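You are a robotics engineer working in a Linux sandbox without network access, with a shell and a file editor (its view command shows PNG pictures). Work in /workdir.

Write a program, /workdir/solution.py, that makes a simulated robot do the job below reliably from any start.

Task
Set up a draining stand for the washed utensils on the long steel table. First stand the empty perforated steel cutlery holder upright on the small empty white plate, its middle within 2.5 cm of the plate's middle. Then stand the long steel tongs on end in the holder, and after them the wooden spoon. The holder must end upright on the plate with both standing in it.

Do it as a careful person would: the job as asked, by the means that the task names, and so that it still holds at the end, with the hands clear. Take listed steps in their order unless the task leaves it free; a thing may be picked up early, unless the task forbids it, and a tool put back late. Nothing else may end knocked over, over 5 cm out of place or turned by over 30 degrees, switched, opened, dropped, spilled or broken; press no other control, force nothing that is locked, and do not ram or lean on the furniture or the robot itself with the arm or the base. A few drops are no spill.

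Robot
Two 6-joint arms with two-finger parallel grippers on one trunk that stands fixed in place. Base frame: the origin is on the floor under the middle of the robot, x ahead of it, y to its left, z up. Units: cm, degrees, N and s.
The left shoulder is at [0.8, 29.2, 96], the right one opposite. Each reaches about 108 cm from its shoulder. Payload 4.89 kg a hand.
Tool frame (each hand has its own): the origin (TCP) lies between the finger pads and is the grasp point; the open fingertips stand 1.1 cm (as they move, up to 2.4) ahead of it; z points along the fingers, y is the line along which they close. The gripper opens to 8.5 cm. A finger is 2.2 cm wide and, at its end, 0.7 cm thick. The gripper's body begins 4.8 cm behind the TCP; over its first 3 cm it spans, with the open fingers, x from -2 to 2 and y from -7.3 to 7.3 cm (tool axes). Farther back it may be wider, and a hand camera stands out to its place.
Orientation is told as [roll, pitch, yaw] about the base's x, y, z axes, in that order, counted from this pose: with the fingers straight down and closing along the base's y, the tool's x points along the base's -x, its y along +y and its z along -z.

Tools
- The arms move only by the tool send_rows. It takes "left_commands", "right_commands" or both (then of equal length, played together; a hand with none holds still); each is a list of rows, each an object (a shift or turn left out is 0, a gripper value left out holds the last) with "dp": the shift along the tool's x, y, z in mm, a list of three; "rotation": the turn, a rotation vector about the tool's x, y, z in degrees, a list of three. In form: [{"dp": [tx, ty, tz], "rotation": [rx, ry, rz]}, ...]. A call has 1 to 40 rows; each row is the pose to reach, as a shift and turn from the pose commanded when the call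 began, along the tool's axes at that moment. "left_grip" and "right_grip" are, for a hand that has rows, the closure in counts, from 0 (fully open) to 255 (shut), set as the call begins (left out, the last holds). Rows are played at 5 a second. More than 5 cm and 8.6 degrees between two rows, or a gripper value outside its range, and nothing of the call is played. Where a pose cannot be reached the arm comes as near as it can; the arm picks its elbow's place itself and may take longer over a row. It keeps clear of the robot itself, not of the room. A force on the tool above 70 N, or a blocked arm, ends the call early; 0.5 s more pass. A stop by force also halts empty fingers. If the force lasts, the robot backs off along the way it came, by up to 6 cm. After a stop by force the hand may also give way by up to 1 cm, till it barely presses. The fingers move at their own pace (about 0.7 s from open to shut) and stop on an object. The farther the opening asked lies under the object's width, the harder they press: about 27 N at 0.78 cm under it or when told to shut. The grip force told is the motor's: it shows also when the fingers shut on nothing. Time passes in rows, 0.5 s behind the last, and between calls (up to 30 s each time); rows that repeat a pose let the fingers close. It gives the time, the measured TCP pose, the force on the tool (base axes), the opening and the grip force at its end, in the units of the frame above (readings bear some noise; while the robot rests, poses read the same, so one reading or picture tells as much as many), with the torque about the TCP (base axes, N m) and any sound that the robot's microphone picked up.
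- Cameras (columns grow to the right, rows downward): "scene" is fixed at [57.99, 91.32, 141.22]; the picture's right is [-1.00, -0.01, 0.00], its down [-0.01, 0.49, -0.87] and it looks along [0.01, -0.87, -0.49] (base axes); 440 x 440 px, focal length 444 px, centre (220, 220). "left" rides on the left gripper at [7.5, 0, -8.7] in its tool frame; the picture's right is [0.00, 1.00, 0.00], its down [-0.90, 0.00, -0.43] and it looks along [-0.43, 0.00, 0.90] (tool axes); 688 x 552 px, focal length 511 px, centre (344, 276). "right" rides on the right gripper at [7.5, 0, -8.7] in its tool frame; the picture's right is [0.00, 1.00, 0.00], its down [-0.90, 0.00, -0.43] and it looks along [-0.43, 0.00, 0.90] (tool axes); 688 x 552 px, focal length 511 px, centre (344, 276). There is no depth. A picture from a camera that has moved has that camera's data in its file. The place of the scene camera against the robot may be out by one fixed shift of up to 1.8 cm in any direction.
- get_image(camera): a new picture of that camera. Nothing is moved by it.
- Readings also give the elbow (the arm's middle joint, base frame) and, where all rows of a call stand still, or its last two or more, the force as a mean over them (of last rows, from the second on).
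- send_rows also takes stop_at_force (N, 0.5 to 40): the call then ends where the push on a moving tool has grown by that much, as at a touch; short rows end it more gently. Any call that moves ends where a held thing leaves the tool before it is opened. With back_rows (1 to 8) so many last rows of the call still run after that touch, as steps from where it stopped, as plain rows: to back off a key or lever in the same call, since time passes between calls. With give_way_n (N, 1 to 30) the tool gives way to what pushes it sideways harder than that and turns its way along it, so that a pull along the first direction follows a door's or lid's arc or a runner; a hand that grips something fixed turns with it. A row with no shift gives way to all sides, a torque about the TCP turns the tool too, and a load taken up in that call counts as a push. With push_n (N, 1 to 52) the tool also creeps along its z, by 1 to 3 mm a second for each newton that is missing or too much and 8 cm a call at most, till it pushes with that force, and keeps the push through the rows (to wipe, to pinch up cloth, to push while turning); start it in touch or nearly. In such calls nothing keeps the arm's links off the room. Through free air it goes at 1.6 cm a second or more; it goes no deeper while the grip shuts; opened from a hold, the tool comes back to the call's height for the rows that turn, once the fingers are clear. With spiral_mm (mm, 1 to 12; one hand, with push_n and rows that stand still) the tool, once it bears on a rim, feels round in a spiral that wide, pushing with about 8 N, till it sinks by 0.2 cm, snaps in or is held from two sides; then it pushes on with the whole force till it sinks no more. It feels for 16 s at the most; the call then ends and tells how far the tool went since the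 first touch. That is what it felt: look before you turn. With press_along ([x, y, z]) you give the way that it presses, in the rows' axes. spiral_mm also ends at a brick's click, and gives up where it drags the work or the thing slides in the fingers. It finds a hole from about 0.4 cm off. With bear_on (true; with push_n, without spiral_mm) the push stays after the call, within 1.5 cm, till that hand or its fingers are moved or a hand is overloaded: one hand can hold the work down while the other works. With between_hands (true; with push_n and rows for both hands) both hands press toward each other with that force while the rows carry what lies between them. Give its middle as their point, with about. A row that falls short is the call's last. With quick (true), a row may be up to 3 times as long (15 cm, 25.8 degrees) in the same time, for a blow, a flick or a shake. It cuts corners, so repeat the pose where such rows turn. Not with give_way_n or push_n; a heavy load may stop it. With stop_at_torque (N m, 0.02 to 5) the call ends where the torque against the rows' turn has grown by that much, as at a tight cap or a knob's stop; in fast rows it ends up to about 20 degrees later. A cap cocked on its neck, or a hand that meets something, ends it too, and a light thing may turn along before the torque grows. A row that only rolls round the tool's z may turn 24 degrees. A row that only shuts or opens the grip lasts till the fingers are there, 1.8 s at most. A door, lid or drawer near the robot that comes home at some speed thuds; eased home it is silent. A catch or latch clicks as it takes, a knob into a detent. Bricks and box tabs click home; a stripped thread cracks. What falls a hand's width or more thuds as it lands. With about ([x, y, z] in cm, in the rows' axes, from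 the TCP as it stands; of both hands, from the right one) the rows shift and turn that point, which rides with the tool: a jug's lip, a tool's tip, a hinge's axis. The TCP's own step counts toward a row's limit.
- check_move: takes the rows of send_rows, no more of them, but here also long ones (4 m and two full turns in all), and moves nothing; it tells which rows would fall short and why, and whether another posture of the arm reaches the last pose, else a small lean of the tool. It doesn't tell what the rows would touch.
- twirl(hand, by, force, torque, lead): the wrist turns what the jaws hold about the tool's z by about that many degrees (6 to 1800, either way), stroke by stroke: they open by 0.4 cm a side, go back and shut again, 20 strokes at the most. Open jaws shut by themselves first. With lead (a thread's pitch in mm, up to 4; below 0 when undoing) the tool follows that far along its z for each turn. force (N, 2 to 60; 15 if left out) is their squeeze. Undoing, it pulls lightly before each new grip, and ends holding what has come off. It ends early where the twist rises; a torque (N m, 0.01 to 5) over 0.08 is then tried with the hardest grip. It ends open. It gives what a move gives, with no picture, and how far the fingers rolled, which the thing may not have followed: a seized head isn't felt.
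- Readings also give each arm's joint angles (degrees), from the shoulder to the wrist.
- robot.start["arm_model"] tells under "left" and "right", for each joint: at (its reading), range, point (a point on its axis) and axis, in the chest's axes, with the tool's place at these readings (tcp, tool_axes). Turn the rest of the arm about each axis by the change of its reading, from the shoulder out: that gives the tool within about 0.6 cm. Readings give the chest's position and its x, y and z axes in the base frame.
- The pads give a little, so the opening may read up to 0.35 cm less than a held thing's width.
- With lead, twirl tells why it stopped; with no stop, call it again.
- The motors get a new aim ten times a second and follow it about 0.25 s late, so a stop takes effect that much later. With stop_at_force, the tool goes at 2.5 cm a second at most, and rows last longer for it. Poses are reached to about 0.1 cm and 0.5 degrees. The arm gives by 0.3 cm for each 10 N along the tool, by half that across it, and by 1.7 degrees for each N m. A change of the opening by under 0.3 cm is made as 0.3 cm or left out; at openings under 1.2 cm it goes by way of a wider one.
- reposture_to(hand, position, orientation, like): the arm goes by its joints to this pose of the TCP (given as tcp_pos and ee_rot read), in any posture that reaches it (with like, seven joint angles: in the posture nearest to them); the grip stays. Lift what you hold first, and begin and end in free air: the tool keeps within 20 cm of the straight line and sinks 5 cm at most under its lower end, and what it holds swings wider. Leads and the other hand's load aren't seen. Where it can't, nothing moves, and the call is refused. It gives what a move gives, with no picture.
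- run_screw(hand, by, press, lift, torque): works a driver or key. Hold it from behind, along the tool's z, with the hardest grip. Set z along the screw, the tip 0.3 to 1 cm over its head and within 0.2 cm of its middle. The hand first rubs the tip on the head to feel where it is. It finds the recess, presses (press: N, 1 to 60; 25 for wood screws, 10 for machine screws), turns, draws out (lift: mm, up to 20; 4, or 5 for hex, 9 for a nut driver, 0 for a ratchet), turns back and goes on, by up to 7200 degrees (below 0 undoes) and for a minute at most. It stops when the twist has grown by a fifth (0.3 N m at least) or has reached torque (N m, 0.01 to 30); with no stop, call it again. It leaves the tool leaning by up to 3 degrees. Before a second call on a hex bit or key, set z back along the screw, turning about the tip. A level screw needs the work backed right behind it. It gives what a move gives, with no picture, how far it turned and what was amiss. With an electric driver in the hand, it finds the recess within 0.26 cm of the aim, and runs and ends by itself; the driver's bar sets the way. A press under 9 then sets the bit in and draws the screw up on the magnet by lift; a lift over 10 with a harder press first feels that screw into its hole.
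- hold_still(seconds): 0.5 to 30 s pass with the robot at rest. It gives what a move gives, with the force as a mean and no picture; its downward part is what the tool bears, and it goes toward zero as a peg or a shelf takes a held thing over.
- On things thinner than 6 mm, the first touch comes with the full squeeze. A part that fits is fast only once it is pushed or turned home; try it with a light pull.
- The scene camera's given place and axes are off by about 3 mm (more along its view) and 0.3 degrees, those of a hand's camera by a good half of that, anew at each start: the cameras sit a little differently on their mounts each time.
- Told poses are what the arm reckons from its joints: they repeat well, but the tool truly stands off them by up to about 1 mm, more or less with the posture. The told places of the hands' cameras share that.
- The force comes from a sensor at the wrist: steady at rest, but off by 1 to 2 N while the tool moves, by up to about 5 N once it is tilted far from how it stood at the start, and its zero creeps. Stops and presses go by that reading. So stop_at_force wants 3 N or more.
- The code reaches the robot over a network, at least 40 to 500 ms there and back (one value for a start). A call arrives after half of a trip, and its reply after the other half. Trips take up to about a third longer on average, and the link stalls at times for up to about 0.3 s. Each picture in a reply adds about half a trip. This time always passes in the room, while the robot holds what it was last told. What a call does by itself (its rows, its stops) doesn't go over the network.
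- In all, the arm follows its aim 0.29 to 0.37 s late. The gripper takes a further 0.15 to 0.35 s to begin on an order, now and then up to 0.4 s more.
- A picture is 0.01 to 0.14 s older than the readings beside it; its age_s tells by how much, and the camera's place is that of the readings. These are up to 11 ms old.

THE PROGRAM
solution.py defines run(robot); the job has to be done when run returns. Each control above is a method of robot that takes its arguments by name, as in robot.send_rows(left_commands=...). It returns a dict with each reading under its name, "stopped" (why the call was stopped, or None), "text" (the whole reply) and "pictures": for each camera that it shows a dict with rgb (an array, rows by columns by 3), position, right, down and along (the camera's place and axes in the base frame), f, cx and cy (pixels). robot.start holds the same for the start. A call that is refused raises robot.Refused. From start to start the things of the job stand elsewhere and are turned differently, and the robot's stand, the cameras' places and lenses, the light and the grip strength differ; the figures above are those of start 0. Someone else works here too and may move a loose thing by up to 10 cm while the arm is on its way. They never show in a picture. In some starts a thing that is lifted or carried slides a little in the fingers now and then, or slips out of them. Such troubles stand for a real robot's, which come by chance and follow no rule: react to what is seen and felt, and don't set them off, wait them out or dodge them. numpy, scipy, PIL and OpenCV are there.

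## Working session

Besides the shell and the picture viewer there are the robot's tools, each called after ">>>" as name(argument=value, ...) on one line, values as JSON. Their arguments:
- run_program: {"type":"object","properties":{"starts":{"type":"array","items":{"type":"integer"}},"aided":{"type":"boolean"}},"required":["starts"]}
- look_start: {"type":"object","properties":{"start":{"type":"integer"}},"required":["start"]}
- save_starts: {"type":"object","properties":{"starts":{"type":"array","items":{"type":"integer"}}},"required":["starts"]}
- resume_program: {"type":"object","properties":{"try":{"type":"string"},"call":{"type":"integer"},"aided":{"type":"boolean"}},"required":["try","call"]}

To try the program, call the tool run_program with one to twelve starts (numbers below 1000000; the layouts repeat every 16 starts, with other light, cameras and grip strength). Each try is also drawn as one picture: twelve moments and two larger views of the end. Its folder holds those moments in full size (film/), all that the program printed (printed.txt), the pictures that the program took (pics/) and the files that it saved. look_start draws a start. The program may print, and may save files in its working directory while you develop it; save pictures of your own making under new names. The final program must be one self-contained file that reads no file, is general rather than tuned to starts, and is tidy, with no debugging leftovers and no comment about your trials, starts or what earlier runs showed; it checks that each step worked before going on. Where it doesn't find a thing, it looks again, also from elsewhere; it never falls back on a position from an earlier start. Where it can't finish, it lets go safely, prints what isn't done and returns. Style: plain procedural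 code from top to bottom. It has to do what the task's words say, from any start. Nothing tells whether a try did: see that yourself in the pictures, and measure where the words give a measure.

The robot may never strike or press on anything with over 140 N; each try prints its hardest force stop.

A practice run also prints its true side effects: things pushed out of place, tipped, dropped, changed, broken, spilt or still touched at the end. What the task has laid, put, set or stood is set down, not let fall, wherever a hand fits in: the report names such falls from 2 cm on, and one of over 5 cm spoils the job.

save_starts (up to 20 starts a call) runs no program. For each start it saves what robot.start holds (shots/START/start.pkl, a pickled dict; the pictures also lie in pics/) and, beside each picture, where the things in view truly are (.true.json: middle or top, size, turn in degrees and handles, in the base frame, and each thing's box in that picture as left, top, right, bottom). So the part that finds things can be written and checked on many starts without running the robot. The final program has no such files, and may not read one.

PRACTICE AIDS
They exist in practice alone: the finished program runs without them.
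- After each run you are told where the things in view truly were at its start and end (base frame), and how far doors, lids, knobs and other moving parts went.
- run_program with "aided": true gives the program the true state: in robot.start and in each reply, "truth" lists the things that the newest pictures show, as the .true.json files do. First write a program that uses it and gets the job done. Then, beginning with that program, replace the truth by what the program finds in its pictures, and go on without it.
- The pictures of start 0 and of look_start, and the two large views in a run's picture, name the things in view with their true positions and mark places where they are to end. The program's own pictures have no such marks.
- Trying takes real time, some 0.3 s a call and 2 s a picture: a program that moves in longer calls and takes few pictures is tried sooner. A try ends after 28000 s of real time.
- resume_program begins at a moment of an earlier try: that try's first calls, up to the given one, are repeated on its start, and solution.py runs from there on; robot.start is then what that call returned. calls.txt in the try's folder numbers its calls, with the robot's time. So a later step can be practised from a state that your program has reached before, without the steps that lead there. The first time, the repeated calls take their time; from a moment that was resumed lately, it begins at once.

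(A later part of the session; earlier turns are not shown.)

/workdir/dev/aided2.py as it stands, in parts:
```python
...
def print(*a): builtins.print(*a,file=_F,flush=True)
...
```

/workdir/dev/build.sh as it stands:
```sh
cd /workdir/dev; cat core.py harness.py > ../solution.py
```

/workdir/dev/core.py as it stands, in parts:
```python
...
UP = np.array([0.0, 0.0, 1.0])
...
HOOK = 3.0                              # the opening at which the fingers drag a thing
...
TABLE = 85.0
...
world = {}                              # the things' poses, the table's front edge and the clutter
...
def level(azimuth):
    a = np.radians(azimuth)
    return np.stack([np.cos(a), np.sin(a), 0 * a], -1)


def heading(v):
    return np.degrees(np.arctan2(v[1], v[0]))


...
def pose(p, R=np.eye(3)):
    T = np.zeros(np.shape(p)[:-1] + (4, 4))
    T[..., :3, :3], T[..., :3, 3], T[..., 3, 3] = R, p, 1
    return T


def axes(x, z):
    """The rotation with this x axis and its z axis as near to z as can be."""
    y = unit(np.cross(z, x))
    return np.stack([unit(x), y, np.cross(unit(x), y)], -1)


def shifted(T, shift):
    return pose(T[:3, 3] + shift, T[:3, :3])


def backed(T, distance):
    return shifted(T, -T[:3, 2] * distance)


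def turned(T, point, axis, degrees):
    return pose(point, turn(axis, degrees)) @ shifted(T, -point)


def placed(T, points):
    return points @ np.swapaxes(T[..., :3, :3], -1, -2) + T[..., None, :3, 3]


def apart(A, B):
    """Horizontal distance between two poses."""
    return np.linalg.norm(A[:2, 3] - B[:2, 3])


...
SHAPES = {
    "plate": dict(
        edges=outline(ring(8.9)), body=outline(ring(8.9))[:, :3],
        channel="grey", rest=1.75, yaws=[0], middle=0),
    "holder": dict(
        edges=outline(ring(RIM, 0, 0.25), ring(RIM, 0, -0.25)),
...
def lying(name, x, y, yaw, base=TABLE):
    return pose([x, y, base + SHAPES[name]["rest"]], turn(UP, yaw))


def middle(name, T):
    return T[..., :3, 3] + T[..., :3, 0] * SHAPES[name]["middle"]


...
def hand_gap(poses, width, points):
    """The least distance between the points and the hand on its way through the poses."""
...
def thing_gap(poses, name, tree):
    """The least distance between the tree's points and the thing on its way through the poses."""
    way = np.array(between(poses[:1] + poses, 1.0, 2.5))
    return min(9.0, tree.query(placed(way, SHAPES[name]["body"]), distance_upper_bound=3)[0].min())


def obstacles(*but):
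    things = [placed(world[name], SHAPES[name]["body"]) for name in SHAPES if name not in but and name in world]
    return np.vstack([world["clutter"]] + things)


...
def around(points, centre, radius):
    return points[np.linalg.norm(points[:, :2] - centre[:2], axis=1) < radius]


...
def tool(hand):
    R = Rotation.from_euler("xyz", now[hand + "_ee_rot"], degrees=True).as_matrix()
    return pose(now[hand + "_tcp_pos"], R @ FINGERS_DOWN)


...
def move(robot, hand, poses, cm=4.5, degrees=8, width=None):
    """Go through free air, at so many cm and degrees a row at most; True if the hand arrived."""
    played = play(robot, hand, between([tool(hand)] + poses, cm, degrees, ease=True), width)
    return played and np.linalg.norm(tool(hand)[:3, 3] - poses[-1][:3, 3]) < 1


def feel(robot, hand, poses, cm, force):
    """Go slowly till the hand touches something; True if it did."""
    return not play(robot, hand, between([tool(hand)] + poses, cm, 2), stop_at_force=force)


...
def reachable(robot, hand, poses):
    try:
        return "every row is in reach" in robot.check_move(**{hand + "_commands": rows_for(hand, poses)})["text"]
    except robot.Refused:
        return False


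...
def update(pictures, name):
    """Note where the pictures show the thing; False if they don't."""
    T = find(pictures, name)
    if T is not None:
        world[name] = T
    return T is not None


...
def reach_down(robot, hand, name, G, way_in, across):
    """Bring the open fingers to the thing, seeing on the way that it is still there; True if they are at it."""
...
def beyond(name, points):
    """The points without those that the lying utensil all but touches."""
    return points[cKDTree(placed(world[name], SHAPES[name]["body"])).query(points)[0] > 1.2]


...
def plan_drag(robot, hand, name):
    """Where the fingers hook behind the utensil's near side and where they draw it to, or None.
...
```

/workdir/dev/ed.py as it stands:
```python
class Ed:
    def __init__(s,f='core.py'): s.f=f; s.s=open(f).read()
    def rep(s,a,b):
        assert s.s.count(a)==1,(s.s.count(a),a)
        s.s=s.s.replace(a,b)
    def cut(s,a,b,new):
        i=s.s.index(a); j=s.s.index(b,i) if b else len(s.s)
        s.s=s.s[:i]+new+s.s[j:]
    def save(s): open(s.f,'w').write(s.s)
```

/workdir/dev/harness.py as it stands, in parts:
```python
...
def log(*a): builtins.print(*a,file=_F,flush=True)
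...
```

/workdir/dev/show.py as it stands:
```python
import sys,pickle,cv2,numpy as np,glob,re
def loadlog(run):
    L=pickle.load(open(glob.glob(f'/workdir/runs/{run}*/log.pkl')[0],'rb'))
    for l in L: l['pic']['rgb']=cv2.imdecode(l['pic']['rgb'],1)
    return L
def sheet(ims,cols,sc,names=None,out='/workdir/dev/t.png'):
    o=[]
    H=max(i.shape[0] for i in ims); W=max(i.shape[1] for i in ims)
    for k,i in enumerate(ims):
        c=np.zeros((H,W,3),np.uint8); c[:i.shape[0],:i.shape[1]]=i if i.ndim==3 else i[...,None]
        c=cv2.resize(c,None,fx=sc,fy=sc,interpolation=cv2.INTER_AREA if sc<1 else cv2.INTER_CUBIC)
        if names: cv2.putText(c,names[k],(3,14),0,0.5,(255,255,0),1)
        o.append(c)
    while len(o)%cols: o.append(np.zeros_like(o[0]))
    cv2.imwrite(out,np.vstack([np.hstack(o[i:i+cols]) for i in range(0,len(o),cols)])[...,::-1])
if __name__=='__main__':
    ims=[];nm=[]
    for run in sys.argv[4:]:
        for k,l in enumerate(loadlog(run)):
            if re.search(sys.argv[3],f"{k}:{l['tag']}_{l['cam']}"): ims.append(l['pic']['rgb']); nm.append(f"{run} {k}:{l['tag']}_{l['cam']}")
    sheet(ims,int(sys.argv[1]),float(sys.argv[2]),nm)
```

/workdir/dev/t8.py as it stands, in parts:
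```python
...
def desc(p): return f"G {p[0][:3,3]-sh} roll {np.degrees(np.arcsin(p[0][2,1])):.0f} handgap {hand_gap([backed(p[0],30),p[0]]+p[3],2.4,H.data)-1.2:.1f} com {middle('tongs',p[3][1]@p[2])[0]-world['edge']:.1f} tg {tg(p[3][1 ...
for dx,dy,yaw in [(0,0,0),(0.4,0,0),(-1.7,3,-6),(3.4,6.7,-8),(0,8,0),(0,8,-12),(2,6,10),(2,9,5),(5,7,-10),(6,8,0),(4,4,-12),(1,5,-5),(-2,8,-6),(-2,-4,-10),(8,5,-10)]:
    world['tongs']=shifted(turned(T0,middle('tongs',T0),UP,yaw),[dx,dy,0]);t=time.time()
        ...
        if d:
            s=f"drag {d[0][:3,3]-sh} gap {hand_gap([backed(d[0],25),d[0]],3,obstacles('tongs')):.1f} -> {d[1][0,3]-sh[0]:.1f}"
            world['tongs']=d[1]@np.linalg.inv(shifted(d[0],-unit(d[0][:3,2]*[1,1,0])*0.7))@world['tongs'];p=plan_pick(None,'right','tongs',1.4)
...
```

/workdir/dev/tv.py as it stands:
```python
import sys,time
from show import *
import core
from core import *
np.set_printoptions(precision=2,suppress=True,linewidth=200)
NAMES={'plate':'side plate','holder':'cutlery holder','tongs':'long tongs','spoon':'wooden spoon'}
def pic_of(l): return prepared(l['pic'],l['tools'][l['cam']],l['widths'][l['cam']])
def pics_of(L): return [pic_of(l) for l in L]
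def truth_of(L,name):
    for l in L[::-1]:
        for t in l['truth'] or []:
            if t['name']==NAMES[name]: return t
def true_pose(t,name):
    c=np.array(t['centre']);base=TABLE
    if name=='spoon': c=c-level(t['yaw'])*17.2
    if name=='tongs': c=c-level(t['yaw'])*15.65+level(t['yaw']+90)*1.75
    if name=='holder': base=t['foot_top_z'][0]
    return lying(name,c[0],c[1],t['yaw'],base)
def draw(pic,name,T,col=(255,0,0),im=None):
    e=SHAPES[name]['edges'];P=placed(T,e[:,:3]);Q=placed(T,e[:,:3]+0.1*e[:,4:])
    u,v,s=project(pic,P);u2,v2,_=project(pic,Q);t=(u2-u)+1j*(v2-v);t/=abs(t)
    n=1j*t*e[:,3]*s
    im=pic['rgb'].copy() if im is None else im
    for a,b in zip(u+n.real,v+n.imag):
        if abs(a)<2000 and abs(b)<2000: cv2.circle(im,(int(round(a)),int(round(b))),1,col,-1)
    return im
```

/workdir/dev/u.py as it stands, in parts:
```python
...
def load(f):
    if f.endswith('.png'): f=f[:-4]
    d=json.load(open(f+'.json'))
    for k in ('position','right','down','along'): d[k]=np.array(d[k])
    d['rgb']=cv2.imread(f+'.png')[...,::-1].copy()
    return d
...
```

```bash
cd /workdir/dev && python3 - <<'EOF'
from ed import Ed
e=Ed()
e.rep('''HOOK = 3.0                              # the opening at which the fingers drag a thing
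''','''HOOK = 7.5                              # the opening at which the fingers drag a thing, to either side of its middle
''')
e.rep('''PLATE_WELL = 0.7 ''','''LIFT = 5.6                              # the holder travels so high that the fingers can't drag it if it slides down
PLATE_WELL = 0.7 ''')
e.rep('''def hand_boxes(width):
''','''def fingertip(width):
    """How far the fingertips stand ahead of the TCP."""
    return 2.4 - width ** 2 / 60


def hand_boxes(width):
''')
e.rep("-1.6, 2.4 - width ** 2 / 60],","-1.6, fingertip(width)],")
e.rep('''def reach_down(robot, hand, name, G, way_in, across):
    """Bring the open fingers to the thing, seeing on the way that it is still there; True if they are at it."""
''','''def reach_down(robot, hand, name, G, way_in, across, trust=1.0):
    """Bring the open fingers to the thing, seeing on the way that it is still there; True if they are at it.

    Of an offset that the camera shows, the share given as trust is taken as real.
    """
''')
e.rep("offset = middle(name, T) - middle(name, world[name])","offset = trust * (middle(name, T) - middle(name, world[name]))")
e.cut('''    T, way = tool(hand), [end]
''','''    if not reachable(robot, hand, way):
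        return False
    move(robot, hand, way, cm=2, degrees=4)''','''    way = []
    if apart(tool(hand), end) > 2:
        height = TABLE + LIFT + SHAPES["holder"]["rest"]
        way = [shifted(T, UP * (height - (T @ held)[2, 3])) for T in (tool(hand), end)]
        if thing_gap([T @ held for T in way], "holder", cKDTree(world["clutter"])) < 1.5:
            way[1:1] = [shifted(T, [world["edge"] + 10 - T[0, 3], 0, 0]) for T in way]
    way.append(end)
''')
e.rep("lifted = shifted(tool(hand), UP * 3.5)","lifted = shifted(tool(hand), UP * LIFT)")
e.rep("feel(robot, hand, [shifted(tool(hand), -UP * 6)], 0.12, 4)","feel(robot, hand, [shifted(tool(hand), -UP * (LIFT + 2))], 0.12, 4)")
e.rep("itertools.product((15.5, 17.5, 19.5, 22), (35, 43, 50, 57))","itertools.product((18.5, 19.5), (35, 43, 50, 54, 57))")
e.rep("G = pose(corner - R @ [1.1, 0, 2.2], R)","G = pose(corner - R @ [1.1, 0, fingertip(HOOK)], R)")
e.rep("options.append((0.4 * abs(s - 17) + 0.03","options.append((0.8 * s + 0.03")
e.rep("if reach_down(robot, hand, name, G, -G[:3, 2], G[:3, 0]):","if reach_down(robot, hand, name, G, -G[:3, 2], G[:3, 0], trust=0.4):")
e.save()
EOF
sed -i 's/backed(d\[0\],25),d\[0\]\],3,/backed(d[0],25),d[0]],HOOK,/' t8.py
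sed -i 's/^for dx,dy,yaw in \[/for dx,dy,yaw in [(5.3,6.1,-11),(7,3,-10),(7,6,-5),(4,8,-12),(6,7,8),/' t8.py
ls ../runs | grep -E "03[2-4]"; python3 t8.py 032_start40 2>&1 | cut -c1-220
```

```text
032_start40
032_start41
032_start42
032_start43
032_start44
032_start45
032_start46
032_start47
033_start40
033_start41
033_start43
033_start44
033_start45
033_start47
034_start40
034_start41
034_start43
034_start44
034_start45
034_start47
[-0.02  0.04  0.  ]
5.3 6.1 -11 none; 0.9: False 4.3s
7 3 -10 none; 0.9: False 4.6s
7 6 -5 none; 0.9: False 4.5s
4 8 -12 none; 0.9: False 3.8s
6 7 8 none; 0.9: False 4.6s
0 0 0 G [ 68.69 -46.48  88.03] roll 15 handgap 1.0 com 4.5 tg 1.1 yaw -79 y -23.0 1.7s
0.4 0 0 G [ 69.09 -46.48  88.03] roll 15 handgap 0.6 com 4.4 tg 1.2 yaw -81 y -23.9 1.7s
-1.7 3 -6 G [ 67.25 -46.01  87.63] roll 0 handgap 0.3 com 4.8 tg 0.7 yaw -81 y -22.9 1.5s
3.4 6.7 -8 none; 0.9: False 3.9s
0 8 0 drag [ 70.92 -37.35  86.88] gap 2.7 -> 67.1 yaw -78 com 3.5 slant 35 tg 1.1 then G [ 65.8  -38.35  87.92] roll 10 handgap 1.2 com 4.5 tg 1.1 yaw -80 y -22.9 2.9s
0 8 -12 G [ 67.74 -40.84  88.03] roll 15 handgap 0.9 com 4.5 tg 0.9 yaw -81 y -22.9 1.5s
2 6 10 drag [ 73.37 -39.37  86.87] gap 2.3 -> 67.2 yaw -78 com 3.5 slant 43 tg 1.8 then G [ 65.99 -40.28  87.79] roll 5 handgap 0.9 com 4.5 tg 1.1 yaw -80 y -22.9 3.3s
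2 9 5 drag [ 73.32 -36.34  86.83] gap 2.7 -> 67.3 yaw -78 com 3.5 slant 50 tg 0.8 then G [ 65.8  -37.35  87.92] roll 10 handgap 1.0 com 4.5 tg 1.1 yaw -80 y -22.9 3.1s
5 7 -10 none; 0.9: False 4.0s
6 8 0 none; 0.9: False 4.2s
4 4 -12 drag [ 74.82 -41.26  86.8 ] gap 2.5 -> 67.5 yaw -78 com 3.5 slant 54 tg 2.4 then G [ 65.99 -42.28  87.79] roll 5 handgap 1.0 com 4.5 tg 1.1 yaw -80 y -22.9 3.4s
1 5 -5 drag [ 71.73 -40.31  86.88] gap 2.4 -> 67.1 yaw -78 com 3.5 slant 35 tg 2.1 then G [ 65.99 -41.28  87.79] roll 5 handgap 1.0 com 4.5 tg 1.1 yaw -80 y -22.9 3.1s
-2 8 -6 G [ 66.35 -38.18  88.03] roll 15 handgap 1.6 com 4.5 tg 1.1 yaw -79 y -23.0 1.3s
-2 -4 -10 G [ 66.76 -49.84  87.63] roll 0 handgap 1.0 com 4.0 tg 1.4 yaw -83 y -23.8 1.4s
8 5 -10 none; 0.9: False 4.6s
```

```bash
cd /workdir/dev && cat > t19.py <<'EOF'
from tv import *
import pickle,glob,sys
run=sys.argv[1]
W=pickle.load(open(glob.glob(f'../runs/{run}*/world.pkl')[0],'rb'))
L=loadlog(run);k=[i for i,l in enumerate(L) if l['tag']=='locate'][0];world.update(L[k]['world']);world['clutter']=W['clutter']
T0=true_pose(truth_of(L[:10],'tongs'),'tongs'); sh=np.array([T0[0,3]-67.6,T0[1,3]+27.1,0]); print(sh,world['edge'])
name='tongs'
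for dx,dy,yaw in [(5.3,6.1,-11),(7,3,-10),(7,6,-5),(4,8,-12),(3.4,6.7,-8),(6,8,0)]:
  world['tongs']=shifted(turned(T0,middle('tongs',T0),UP,yaw),[dx,dy,0])
  T, points, centre = world[name], obstacles(name), middle(name, world[name])
  side = np.sign(T[0, 1]); splay=-7*side
  along = level(heading(T[:3, 0]) + splay); back = np.cross(UP, along) * side
  pull = world["edge"] + 3.5 - centre[0]
  place = shifted(turned(T, centre, UP, -78 * side - heading(T[:3, 0])), [pull, 0, 0])
  print(dx,dy,yaw,'thing gap %.1f'%thing_gap([T, place], name, cKDTree(beyond(name, points))))
  for s in (19.5,22):
    row=[]
    for slant in (43,50,54,57,63):
        point = T[:3, 3] + along * s - back * 0.35
        R = axes(-back - UP * np.tan(np.radians(slant)), -UP)
        corner = point + back * (0.7 + 1.4 * np.tan(np.radians(slant))) - UP * 0.75
        op=7.5 if s<20 else 3
        G = pose(corner - R @ [1.1, 0, fingertip(op)], R)
        end = place @ np.linalg.inv(T) @ shifted(G, -back * 0.7)
        camera = placed(G, np.array([[9.9, 0, -7.8], [6.0, 0, -7.8]]))
        ok=np.all((camera[:, 2] > TABLE + 0.7) | (camera[:, 0] < world["edge"] - 1.2))
        g=hand_gap([backed(G, 25), G, end, backed(end, 25)], op, points)
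        d=[hand_gap([G], op, p[None]) for p in around(points,G[:3,3],12)]; w=around(points,G[:3,3],12)[np.argmin(d)]
        row.append('%.1f%s%s'%(g,' ' if ok else 'c', (w-G[:3,3])@G[:3,:3] if slant==50 else ''))
    print('  ',s,*row, 'cam',camera[:,[0,2]].ravel())
EOF
python3 t19.py 032_start40; python3 t19.py 032_start41
```

```text
[-0.02  0.04  0.  ] 64.75
5.3 6.1 -11 thing gap 0.3
   19.5 0.0  0.5c[-6.04  1.69 -7.49] 1.1c 1.4c 2.0c cam [65.21 81.41 66.97 84.89]
   22 1.4  2.4 [-6.65  3.59 -6.99] 2.7  3.0  3.6c cam [64.29 81.77 66.05 85.25]
7 3 -10 thing gap 1.3
   19.5 0.1  1.0c[-6.72 -0.59 -7.72] 1.6c 2.0c 2.7c cam [66.94 81.41 68.71 84.89]
   22 0.4  1.2c[-6.8   1.96 -7.46] 1.8c 2.3c 3.0c cam [66.07 81.77 67.84 85.25]
7 6 -5 thing gap 0.2
   19.5 0.0  0.0c[-5.17  1.57 -8.49] 0.0c 0.3c 1.0c cam [67.19 81.41 68.96 84.89]
   22 0.0  0.9c[-6.57 -0.82 -7.73] 1.5c 1.9c 2.7c cam [66.53 81.77 68.3  85.25]
4 8 -12 thing gap 0.2
   19.5 0.5  1.4 [-6.33  1.74 -6.71] 1.8  2.2  2.8c cam [63.87 81.41 65.63 84.89]
   22 1.8  2.7 [-7.33  2.63 -5.98] 3.2  3.6  4.2c cam [62.91 81.77 64.67 85.25]
3.4 6.7 -8 thing gap 0.3
   19.5 1.3  2.2 [-6.97  2.14 -6.2 ] 2.7  3.0  3.6c cam [63.43 81.41 65.2  84.89]
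   22 2.6  3.5 [-7.81  3.17 -5.6 ] 4.0  4.4  5.0c cam [62.64 81.77 64.41 85.25]
6 8 0 thing gap 0.2
   19.5 0.0  0.0c[-5.32  0.33 -8.36] 0.0c 0.3c 0.9c cam [66.52 81.41 68.28 84.89]
   22 0.1  0.6c[-5.85  2.21 -7.94] 1.0c 1.2c 1.8c cam [66.09 81.77 67.85 85.25]
[-5.02 -4.96  0.  ] 59.25
5.3 6.1 -11 thing gap 0.6
   19.5 0.4  1.0c[-5.99  2.52 -8.11] 1.2c 1.5c 1.9c cam [60.21 81.41 61.97 84.89]
   22 1.0  2.1 [-7.37  1.79 -6.63] 2.7c 3.1c 3.8c cam [59.29 81.77 61.05 85.25]
7 3 -10 thing gap 1.0
   19.5 0.0  0.4c[-6.13  1.52 -8.89] 1.0c 1.4c 2.1c cam [61.94 81.41 63.71 84.89]
   22 0.0  0.8c[-6.34  1.   -7.36] 1.4c 1.9c 2.6c cam [61.07 81.77 62.84 85.25]
7 6 -5 thing gap 0.7
   19.5 0.0  0.1c[-5.8   0.96 -9.1 ] 0.7c 1.1c 1.7c cam [62.19 81.41 63.96 84.89]
   22 0.0  0.3c[-6.01  1.31 -8.24] 0.9c 1.3c 2.1c cam [61.53 81.77 63.3  85.25]
4 8 -12 thing gap 0.3
   19.5 0.3  1.1 [-5.89  1.99 -6.91] 1.5  1.7  2.2c cam [58.87 81.41 60.63 84.89]
   22 1.9  2.7 [-6.79  3.38 -6.25] 3.1  3.4  4.0c cam [57.91 81.77 59.67 85.25]
3.4 6.7 -8 thing gap 0.5
   19.5 1.0  1.9 [-7.05  2.3  -6.73] 2.4  2.7  3.3c cam [58.43 81.41 60.2  84.89]
   22 2.6  3.7 [-8.29  2.27 -5.4 ] 4.1  4.3  4.8c cam [57.64 81.77 59.41 85.25]
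6 8 0 thing gap 0.3
   19.5 0.0  0.0c[-5.3   1.34 -8.87] 0.0c 0.2c 0.7c cam [61.52 81.41 63.28 84.89]
   22 0.0  0.5c[-6.19  1.69 -7.84] 1.1c 1.5c 2.3c cam [61.09 81.77 62.85 85.25]
```

```bash
cd /workdir/dev && cat > t20.py <<'EOF'
import pickle,glob,sys
for r in sorted(glob.glob('../runs/0*')):
    if not any(r.split('/')[-1].startswith(a) for a in sys.argv[1:]): continue
    try: L=pickle.load(open(r+'/log.pkl','rb'))
    except Exception: continue
    last=None;out=[]
    for i,l in enumerate(L):
        for t in l['truth'] or []:
            if t['name']=='griddle turner':
                k=(round(t['centre'][2],1),t['yaw'],t['tilt'])
                if k!=last: out.append(f"{i}{l['tag'][:7]}:{k}")
                last=k;li=i
    print(r[8:],len(L),*out,'last seen',li if last else None)
EOF
python3 t20.py 009 010 015 029 030 032 033 034 037 | cut -c1-250
```

```text
009_start16 16 0low:(99.4, -75.0, 9) last seen 14
009_start19 16 8low:(99.4, -75.0, 9) last seen 14
009_start20 16 8low:(99.4, -75.0, 9) last seen 15
009_start23 16 0low:(99.4, -75.0, 9) last seen 14
009_start25 16 8low:(99.4, -75.0, 9) last seen 15
009_start28 16 8low:(99.4, -75.0, 9) last seen 14
010_start17 15 10mid:(99.4, -75.0, 9) last seen 14
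010_start18 15 10mid:(99.4, -75.0, 9) last seen 14
010_start21 15 0mid:(99.4, -75.0, 9) last seen 14
010_start22 15 0mid:(99.4, -75.0, 9) last seen 14
015_start32 54 1survey:(99.4, -75.0, 9) 33locate:(99.4, -74.0, 9) 38locate:(95.7, -79.0, 28) last seen 53
015_start33 42 5survey:(99.4, -75.0, 9) 33inspect:(99.4, -74.0, 9) last seen 41
015_start34 39 5survey:(99.4, -75.0, 9) 28put_in:(99.4, -74.0, 9) last seen 38
029_start32 42 1survey:(99.4, -75.0, 9) 32inspect:(99.4, -74.0, 9) last seen 41
029_start35 45 1survey:(99.4, -75.0, 9) 35inspect:(99.4, -74.0, 9) last seen 44
029_start36 42 5survey:(99.4, -75.0, 9) 32inspect:(99.4, -74.0, 9) last seen 41
029_start37 51 5survey:(99.4, -75.0, 9) 35put_in:(99.4, -74.0, 9) last seen 50
029_start38 43 5survey:(99.4, -75.0, 9) 32put_in:(99.4, -74.0, 9) last seen 42
029_start39 52 1survey:(99.4, -75.0, 9) 28locate:(99.4, -74.0, 9) 33locate:(95.7, -73.0, 27) last seen 51
032_start40 42 1survey:(99.4, -75.0, 9) 31put_in:(99.4, -74.0, 9) last seen 41
032_start41 45 5survey:(99.4, -75.0, 9) 32put_in:(99.4, -74.0, 9) last seen 44
032_start42 42 5survey:(99.4, -75.0, 9) 32inspect:(99.4, -74.0, 9) last seen 41
032_start43 65 1survey:(99.4, -75.0, 9) 44put_in:(99.4, -74.0, 9) last seen 64
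032_start44 57 1survey:(99.4, -75.0, 9) 37locate:(99.4, -74.0, 9) 44inspect:(95.8, -74.0, 30) last seen 56
032_start45 54 5survey:(99.4, -75.0, 9) 41inspect:(99.4, -74.0, 9) last seen 53
032_start46 51 1survey:(99.4, -75.0, 9) 40put_in:(99.4, -74.0, 9) last seen 50
032_start47 45 1survey:(99.4, -75.0, 9) 35inspect:(99.4, -74.0, 9) last seen 44
033_start40 55 1survey:(99.4, -75.0, 9) last seen 54
033_start41 59 5survey:(99.4, -75.0, 9) last seen 58
033_start43 56 1survey:(99.4, -75.0, 9) last seen 55
033_start44 45 1survey:(99.4, -75.0, 9) last seen 44
033_start45 30 5survey:(99.4, -75.0, 9) last seen 29
033_start47 50 1survey:(99.4, -75.0, 9) last seen 49
034_start40 32 1survey:(99.4, -75.0, 9) last seen 31
034_start41 32 5survey:(99.4, -75.0, 9) last seen 31
034_start43 31 1survey:(99.4, -75.0, 9) last seen 30
034_start44 28 1survey:(99.4, -75.0, 9) last seen 27
034_start45 26 5survey:(99.4, -75.0, 9) last seen 25
034_start47 26 1survey:(99.4, -75.0, 9) last seen 25
```

```bash
cd /workdir/dev && python3 - <<'EOF'
from ed import Ed
e=Ed()
e.rep('''HOOK = 7.5                              # the opening at which the fingers drag a thing, to either side of its middle
''','''HOOK = 4.5                              # the opening at which the fingers drag a thing
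''')
e.rep("itertools.product((18.5, 19.5), (35, 43, 50, 54, 57))","itertools.product((17, 18, 19, 20, 21), (35, 43, 47, 50, 53, 57))")
e.rep("options.append((0.8 * s + 0.03 * slant - 3 * min(gap, 2.2)","options.append((2 * max(s, 18) + 0.03 * slant - 3 * min(gap, 2.2)")
e.rep('''    It is drawn to the table's edge, with its wide end a little farther in so that it can't tip off.
''','''    It is hooked near its middle so that neither end lags, and drawn to the table's edge with its wide end
    a little farther in so that it can't tip off.
''')
e.save()
EOF
cat > t21.py <<'EOF'
from tv import *
import pickle,glob,sys
core.reachable=lambda *a:True
core.thing_gap=lambda *a:9
for run in sys.argv[1:]:
  W=pickle.load(open(glob.glob(f'../runs/{run}*/world.pkl')[0],'rb')); world.update(W)
  if run.startswith('038'): T0=lying('tongs',67.6,-27.1,-77)
  else:
    L=loadlog(run);k=[i for i,l in enumerate(L) if l['tag']=='locate'][0];world.update(L[k]['world']);T0=true_pose(truth_of(L[:10],'tongs'),'tongs')
  out=[]
  for dx,dy,yaw in [(5.3,6.1,-11),(7,3,-10),(7,6,-5),(4,8,-12),(3.4,6.7,-8),(6,8,0),(2,6,10),(0,8,0)]:
    T=world['tongs']=shifted(turned(T0,middle('tongs',T0),UP,yaw),[dx,dy,0])
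    d=plan_drag(None,'right','tongs')
    out.append(d and 's%.0f sl%.0f g%.1f'%((d[0][:3,3]-T[:3,3])@level(heading(T[:3,0])-7),np.degrees(np.arccos(-d[0][2,2])),hand_gap([backed(d[0],25),d[0]],HOOK,obstacles('tongs'))))
  print(run,out)
EOF
python3 t21.py 038 032_start40 032_start41 032_start42 032_start45
```

```text
038 ['s18 sl53 g1.3', None, None, 's17 sl57 g2.3', 's18 sl47 g2.3', None, 's17 sl43 g3.2', 's17 sl35 g3.1']
032_start40 ['s18 sl53 g0.9', None, None, 's18 sl57 g2.1', 's18 sl50 g2.3', None, 's17 sl43 g2.7', 's17 sl35 g2.7']
032_start41 ['s20 sl47 g1.1', None, None, 's18 sl57 g1.8', 's18 sl53 g2.3', None, 's17 sl43 g2.5', 's17 sl35 g2.3']
032_start42 ['s19 sl47 g0.8', None, None, 's18 sl57 g2.0', 's18 sl50 g2.2', None, 's17 sl43 g2.7', 's17 sl35 g2.5']
032_start45 ['s18 sl57 g1.6', None, None, 's18 sl57 g2.3', 's17 sl50 g2.2', None, 's17 sl43 g2.9', 's17 sl35 g3.0']
```

```bash
cd /workdir && sh dev/build.sh && awk 'length>120' dev/core.py | head; diff dev/core_v6.py dev/core.py
```

```text
19c19
< HOOK = 3.0                              # the opening at which the fingers drag a thing
---
> HOOK = 4.5                              # the opening at which the fingers drag a thing
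26a27
> LIFT = 5.6                              # the holder travels so high that the fingers can't drag it if it slides down
171a173,177
> def fingertip(width):
>     """How far the fingertips stand ahead of the TCP."""
>     return 2.4 - width ** 2 / 60
> 
> 
176c182
<         [-1.2, 1.2, half - 0.1, half + 1.1, -1.6, 2.4 - width ** 2 / 60],
---
>         [-1.2, 1.2, half - 0.1, half + 1.1, -1.6, fingertip(width)],
515,516c521,525
< def reach_down(robot, hand, name, G, way_in, across):
<     """Bring the open fingers to the thing, seeing on the way that it is still there; True if they are at it."""
---
> def reach_down(robot, hand, name, G, way_in, across, trust=1.0):
>     """Bring the open fingers to the thing, seeing on the way that it is still there; True if they are at it.
> 
>     Of an offset that the camera shows, the share given as trust is taken as real.
>     """
531c540
<         offset = middle(name, T) - middle(name, world[name])
---
>         offset = trust * (middle(name, T) - middle(name, world[name]))
597,599c606,612
<     T, way = tool(hand), [end]
<     if thing_gap([T @ held, end @ held], "holder", cKDTree(world["clutter"])) < 1.5:
<         way = [shifted(P, [world["edge"] + 10 - P[0, 3], 0, 0]) for P in (T, end)] + way
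---
>     way = []
>     if apart(tool(hand), end) > 2:
>         height = TABLE + LIFT + SHAPES["holder"]["rest"]
>         way = [shifted(T, UP * (height - (T @ held)[2, 3])) for T in (tool(hand), end)]
>         if thing_gap([T @ held for T in way], "holder", cKDTree(world["clutter"])) < 1.5:
>             way[1:1] = [shifted(T, [world["edge"] + 10 - T[0, 3], 0, 0]) for T in way]
>     way.append(end)
613c626
<     lifted = shifted(tool(hand), UP * 3.5)
---
>     lifted = shifted(tool(hand), UP * LIFT)
632c645
<         feel(robot, hand, [shifted(tool(hand), -UP * 6)], 0.12, 4)
---
>         feel(robot, hand, [shifted(tool(hand), -UP * (LIFT + 2))], 0.12, 4)
726c739,740
<     It is drawn to the table's edge, with its wide end a little farther in so that it can't tip off.
---
>     It is hooked near its middle so that neither end lags, and drawn to the table's edge with its wide end
>     a little farther in so that it can't tip off.
738c752
<     for s, slant in itertools.product((15.5, 17.5, 19.5, 22), (35, 43, 50, 57)):
---
>     for s, slant in itertools.product((17, 18, 19, 20, 21), (35, 43, 47, 50, 53, 57)):
742c756
<         G = pose(corner - R @ [1.1, 0, 2.2], R)
---
>         G = pose(corner - R @ [1.1, 0, fingertip(HOOK)], R)
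747c761
<             options.append((0.4 * abs(s - 17) + 0.03 * slant - 3 * min(gap, 2.2), len(options), G, end))
---
>             options.append((2 * max(s, 18) + 0.03 * slant - 3 * min(gap, 2.2), len(options), G, end))
754c768
<     if reach_down(robot, hand, name, G, -G[:3, 2], G[:3, 0]):
---
>     if reach_down(robot, hand, name, G, -G[:3, 2], G[:3, 0], trust=0.4):
```

>>> run_program(starts=[60,61,32,59], aided=true)

```text
start 60: the program ran to its end; ended at 305 s after 166 calls; force stops 0; side effects: none; picture: runs/039_start60/film.png
truly, at the start (base frame, cm): cutlery holder middle [82.7, 30.7, 91.8], turned -87.0 degrees; side plate middle [75.6, -1.2, 85.9], turned -165.0 degrees; long tongs middle [69.4, -42.7, 86.3], turned -77.0 degrees; wooden spoon middle [71.0, 30.8, 85.8], turned -90.0 degrees
truly, at the end (base frame, cm): cutlery holder middle [74.6, -0.5, 92.5], turned -78.0 degrees; side plate middle [75.6, -1.2, 85.9], turned -165.0 degrees; long tongs middle [78.4, -1.6, 101.8], turned -2.0 degrees; wooden spoon middle [74.5, 4.8, 101.3], turned 92.0 degrees; griddle turner middle [77.2, -44.5, 99.4], turned -74.0 degrees; serving spoon middle [83.3, -40.7, 100.0], turned 119.0 degrees
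truly, parts that move: tongs arm turns from 0 (shut) to 14 (open) degrees: -0 at the start, -0 to -0 on the way, -0 at the end
Done. The holder is 1.1 cm off the plate's middle.

start 61: the program ran to its end; ended at 260 s after 129 calls; force stops 0; side effects: none; picture: runs/039_start61/film.png
truly, at the start (base frame, cm): cutlery holder middle [87.6, 26.3, 91.8], turned 108.0 degrees; side plate middle [82.6, -3.5, 85.9], turned -71.0 degrees; long tongs middle [74.4, -42.7, 86.3], turned -77.0 degrees; wooden spoon middle [74.9, 37.0, 85.8], turned -93.0 degrees
truly, at the end (base frame, cm): cutlery holder middle [82.5, -4.1, 92.5], turned 93.0 degrees; side plate middle [82.6, -3.5, 85.9], turned -71.0 degrees; long tongs middle [85.6, -5.1, 102.0], turned 25.0 degrees; wooden spoon middle [82.4, 1.3, 101.2], turned 84.0 degrees
truly, parts that move: tongs arm turns from 0 (shut) to 14 (open) degrees: -0 at the start, -0 to -0 on the way, -0 at the end
Done. The holder is 0.9 cm off the plate's middle.

start 32: the program ran to its end; ended at 256 s after 128 calls; force stops 0; side effects: none; picture: runs/039_start32/film.png
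truly, at the start (base frame, cm): cutlery holder middle [82.0, 16.2, 91.8], turned 72.0 degrees; side plate middle [75.6, -5.1, 85.9], turned 14.0 degrees; long tongs middle [69.4, -42.7, 86.3], turned -77.0 degrees; wooden spoon middle [71.0, 30.8, 85.8], turned -90.0 degrees
truly, at the end (base frame, cm): cutlery holder middle [74.9, -4.9, 92.5], turned 54.0 degrees; side plate middle [75.6, -5.1, 85.9], turned 14.0 degrees; long tongs middle [78.8, -5.9, 101.7], turned -8.0 degrees; wooden spoon middle [74.6, 0.5, 101.2], turned 86.0 degrees; griddle turner middle [77.2, -44.5, 99.4], turned -74.0 degrees; serving spoon middle [83.4, -40.7, 100.0], turned 119.0 degrees
truly, parts that move: tongs arm turns from 0 (shut) to 14 (open) degrees: -0 at the start, -0 to -0 on the way, -0 at the end
Done. The holder is 0.6 cm off the plate's middle.

start 59: the program ran to its end; ended at 276 s after 127 calls; force stops 0; side effects: none; picture: runs/039_start59/film.png
truly, at the start (base frame, cm): cutlery holder middle [76.8, 8.8, 91.8], turned 18.0 degrees; side plate middle [69.4, -11.9, 85.9], turned -119.0 degrees; long tongs middle [64.4, -42.7, 86.3], turned -77.0 degrees; wooden spoon middle [71.4, 39.9, 85.8], turned -115.0 degrees
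truly, at the end (base frame, cm): cutlery holder middle [68.6, -11.9, 92.5], turned -3.0 degrees; side plate middle [69.4, -11.9, 85.9], turned -119.0 degrees; long tongs middle [72.4, -13.1, 100.5], turned -11.0 degrees; wooden spoon middle [63.3, -12.4, 101.5], turned 173.0 degrees; griddle turner middle [72.2, -44.5, 99.4], turned -74.0 degrees; serving spoon middle [78.3, -40.7, 100.0], turned 119.0 degrees; serving spoon middle [80.0, -37.3, 99.3], turned 136.0 degrees; serving spoon middle [80.8, -43.4, 99.7], turned 92.0 degrees; serving spoon middle [83.7, -34.9, 100.4], turned 99.0 degrees; tongs arm middle [73.6, -8.9, 103.1], turned to -0.0 degrees (shut 0.0, open 14.0)
truly, parts that move: tongs arm turns from 0 (shut) to 14 (open) degrees: -0 at the start, -0 to -0 on the way, -0 at the end
Done. The holder is 0.3 cm off the plate's middle.
```

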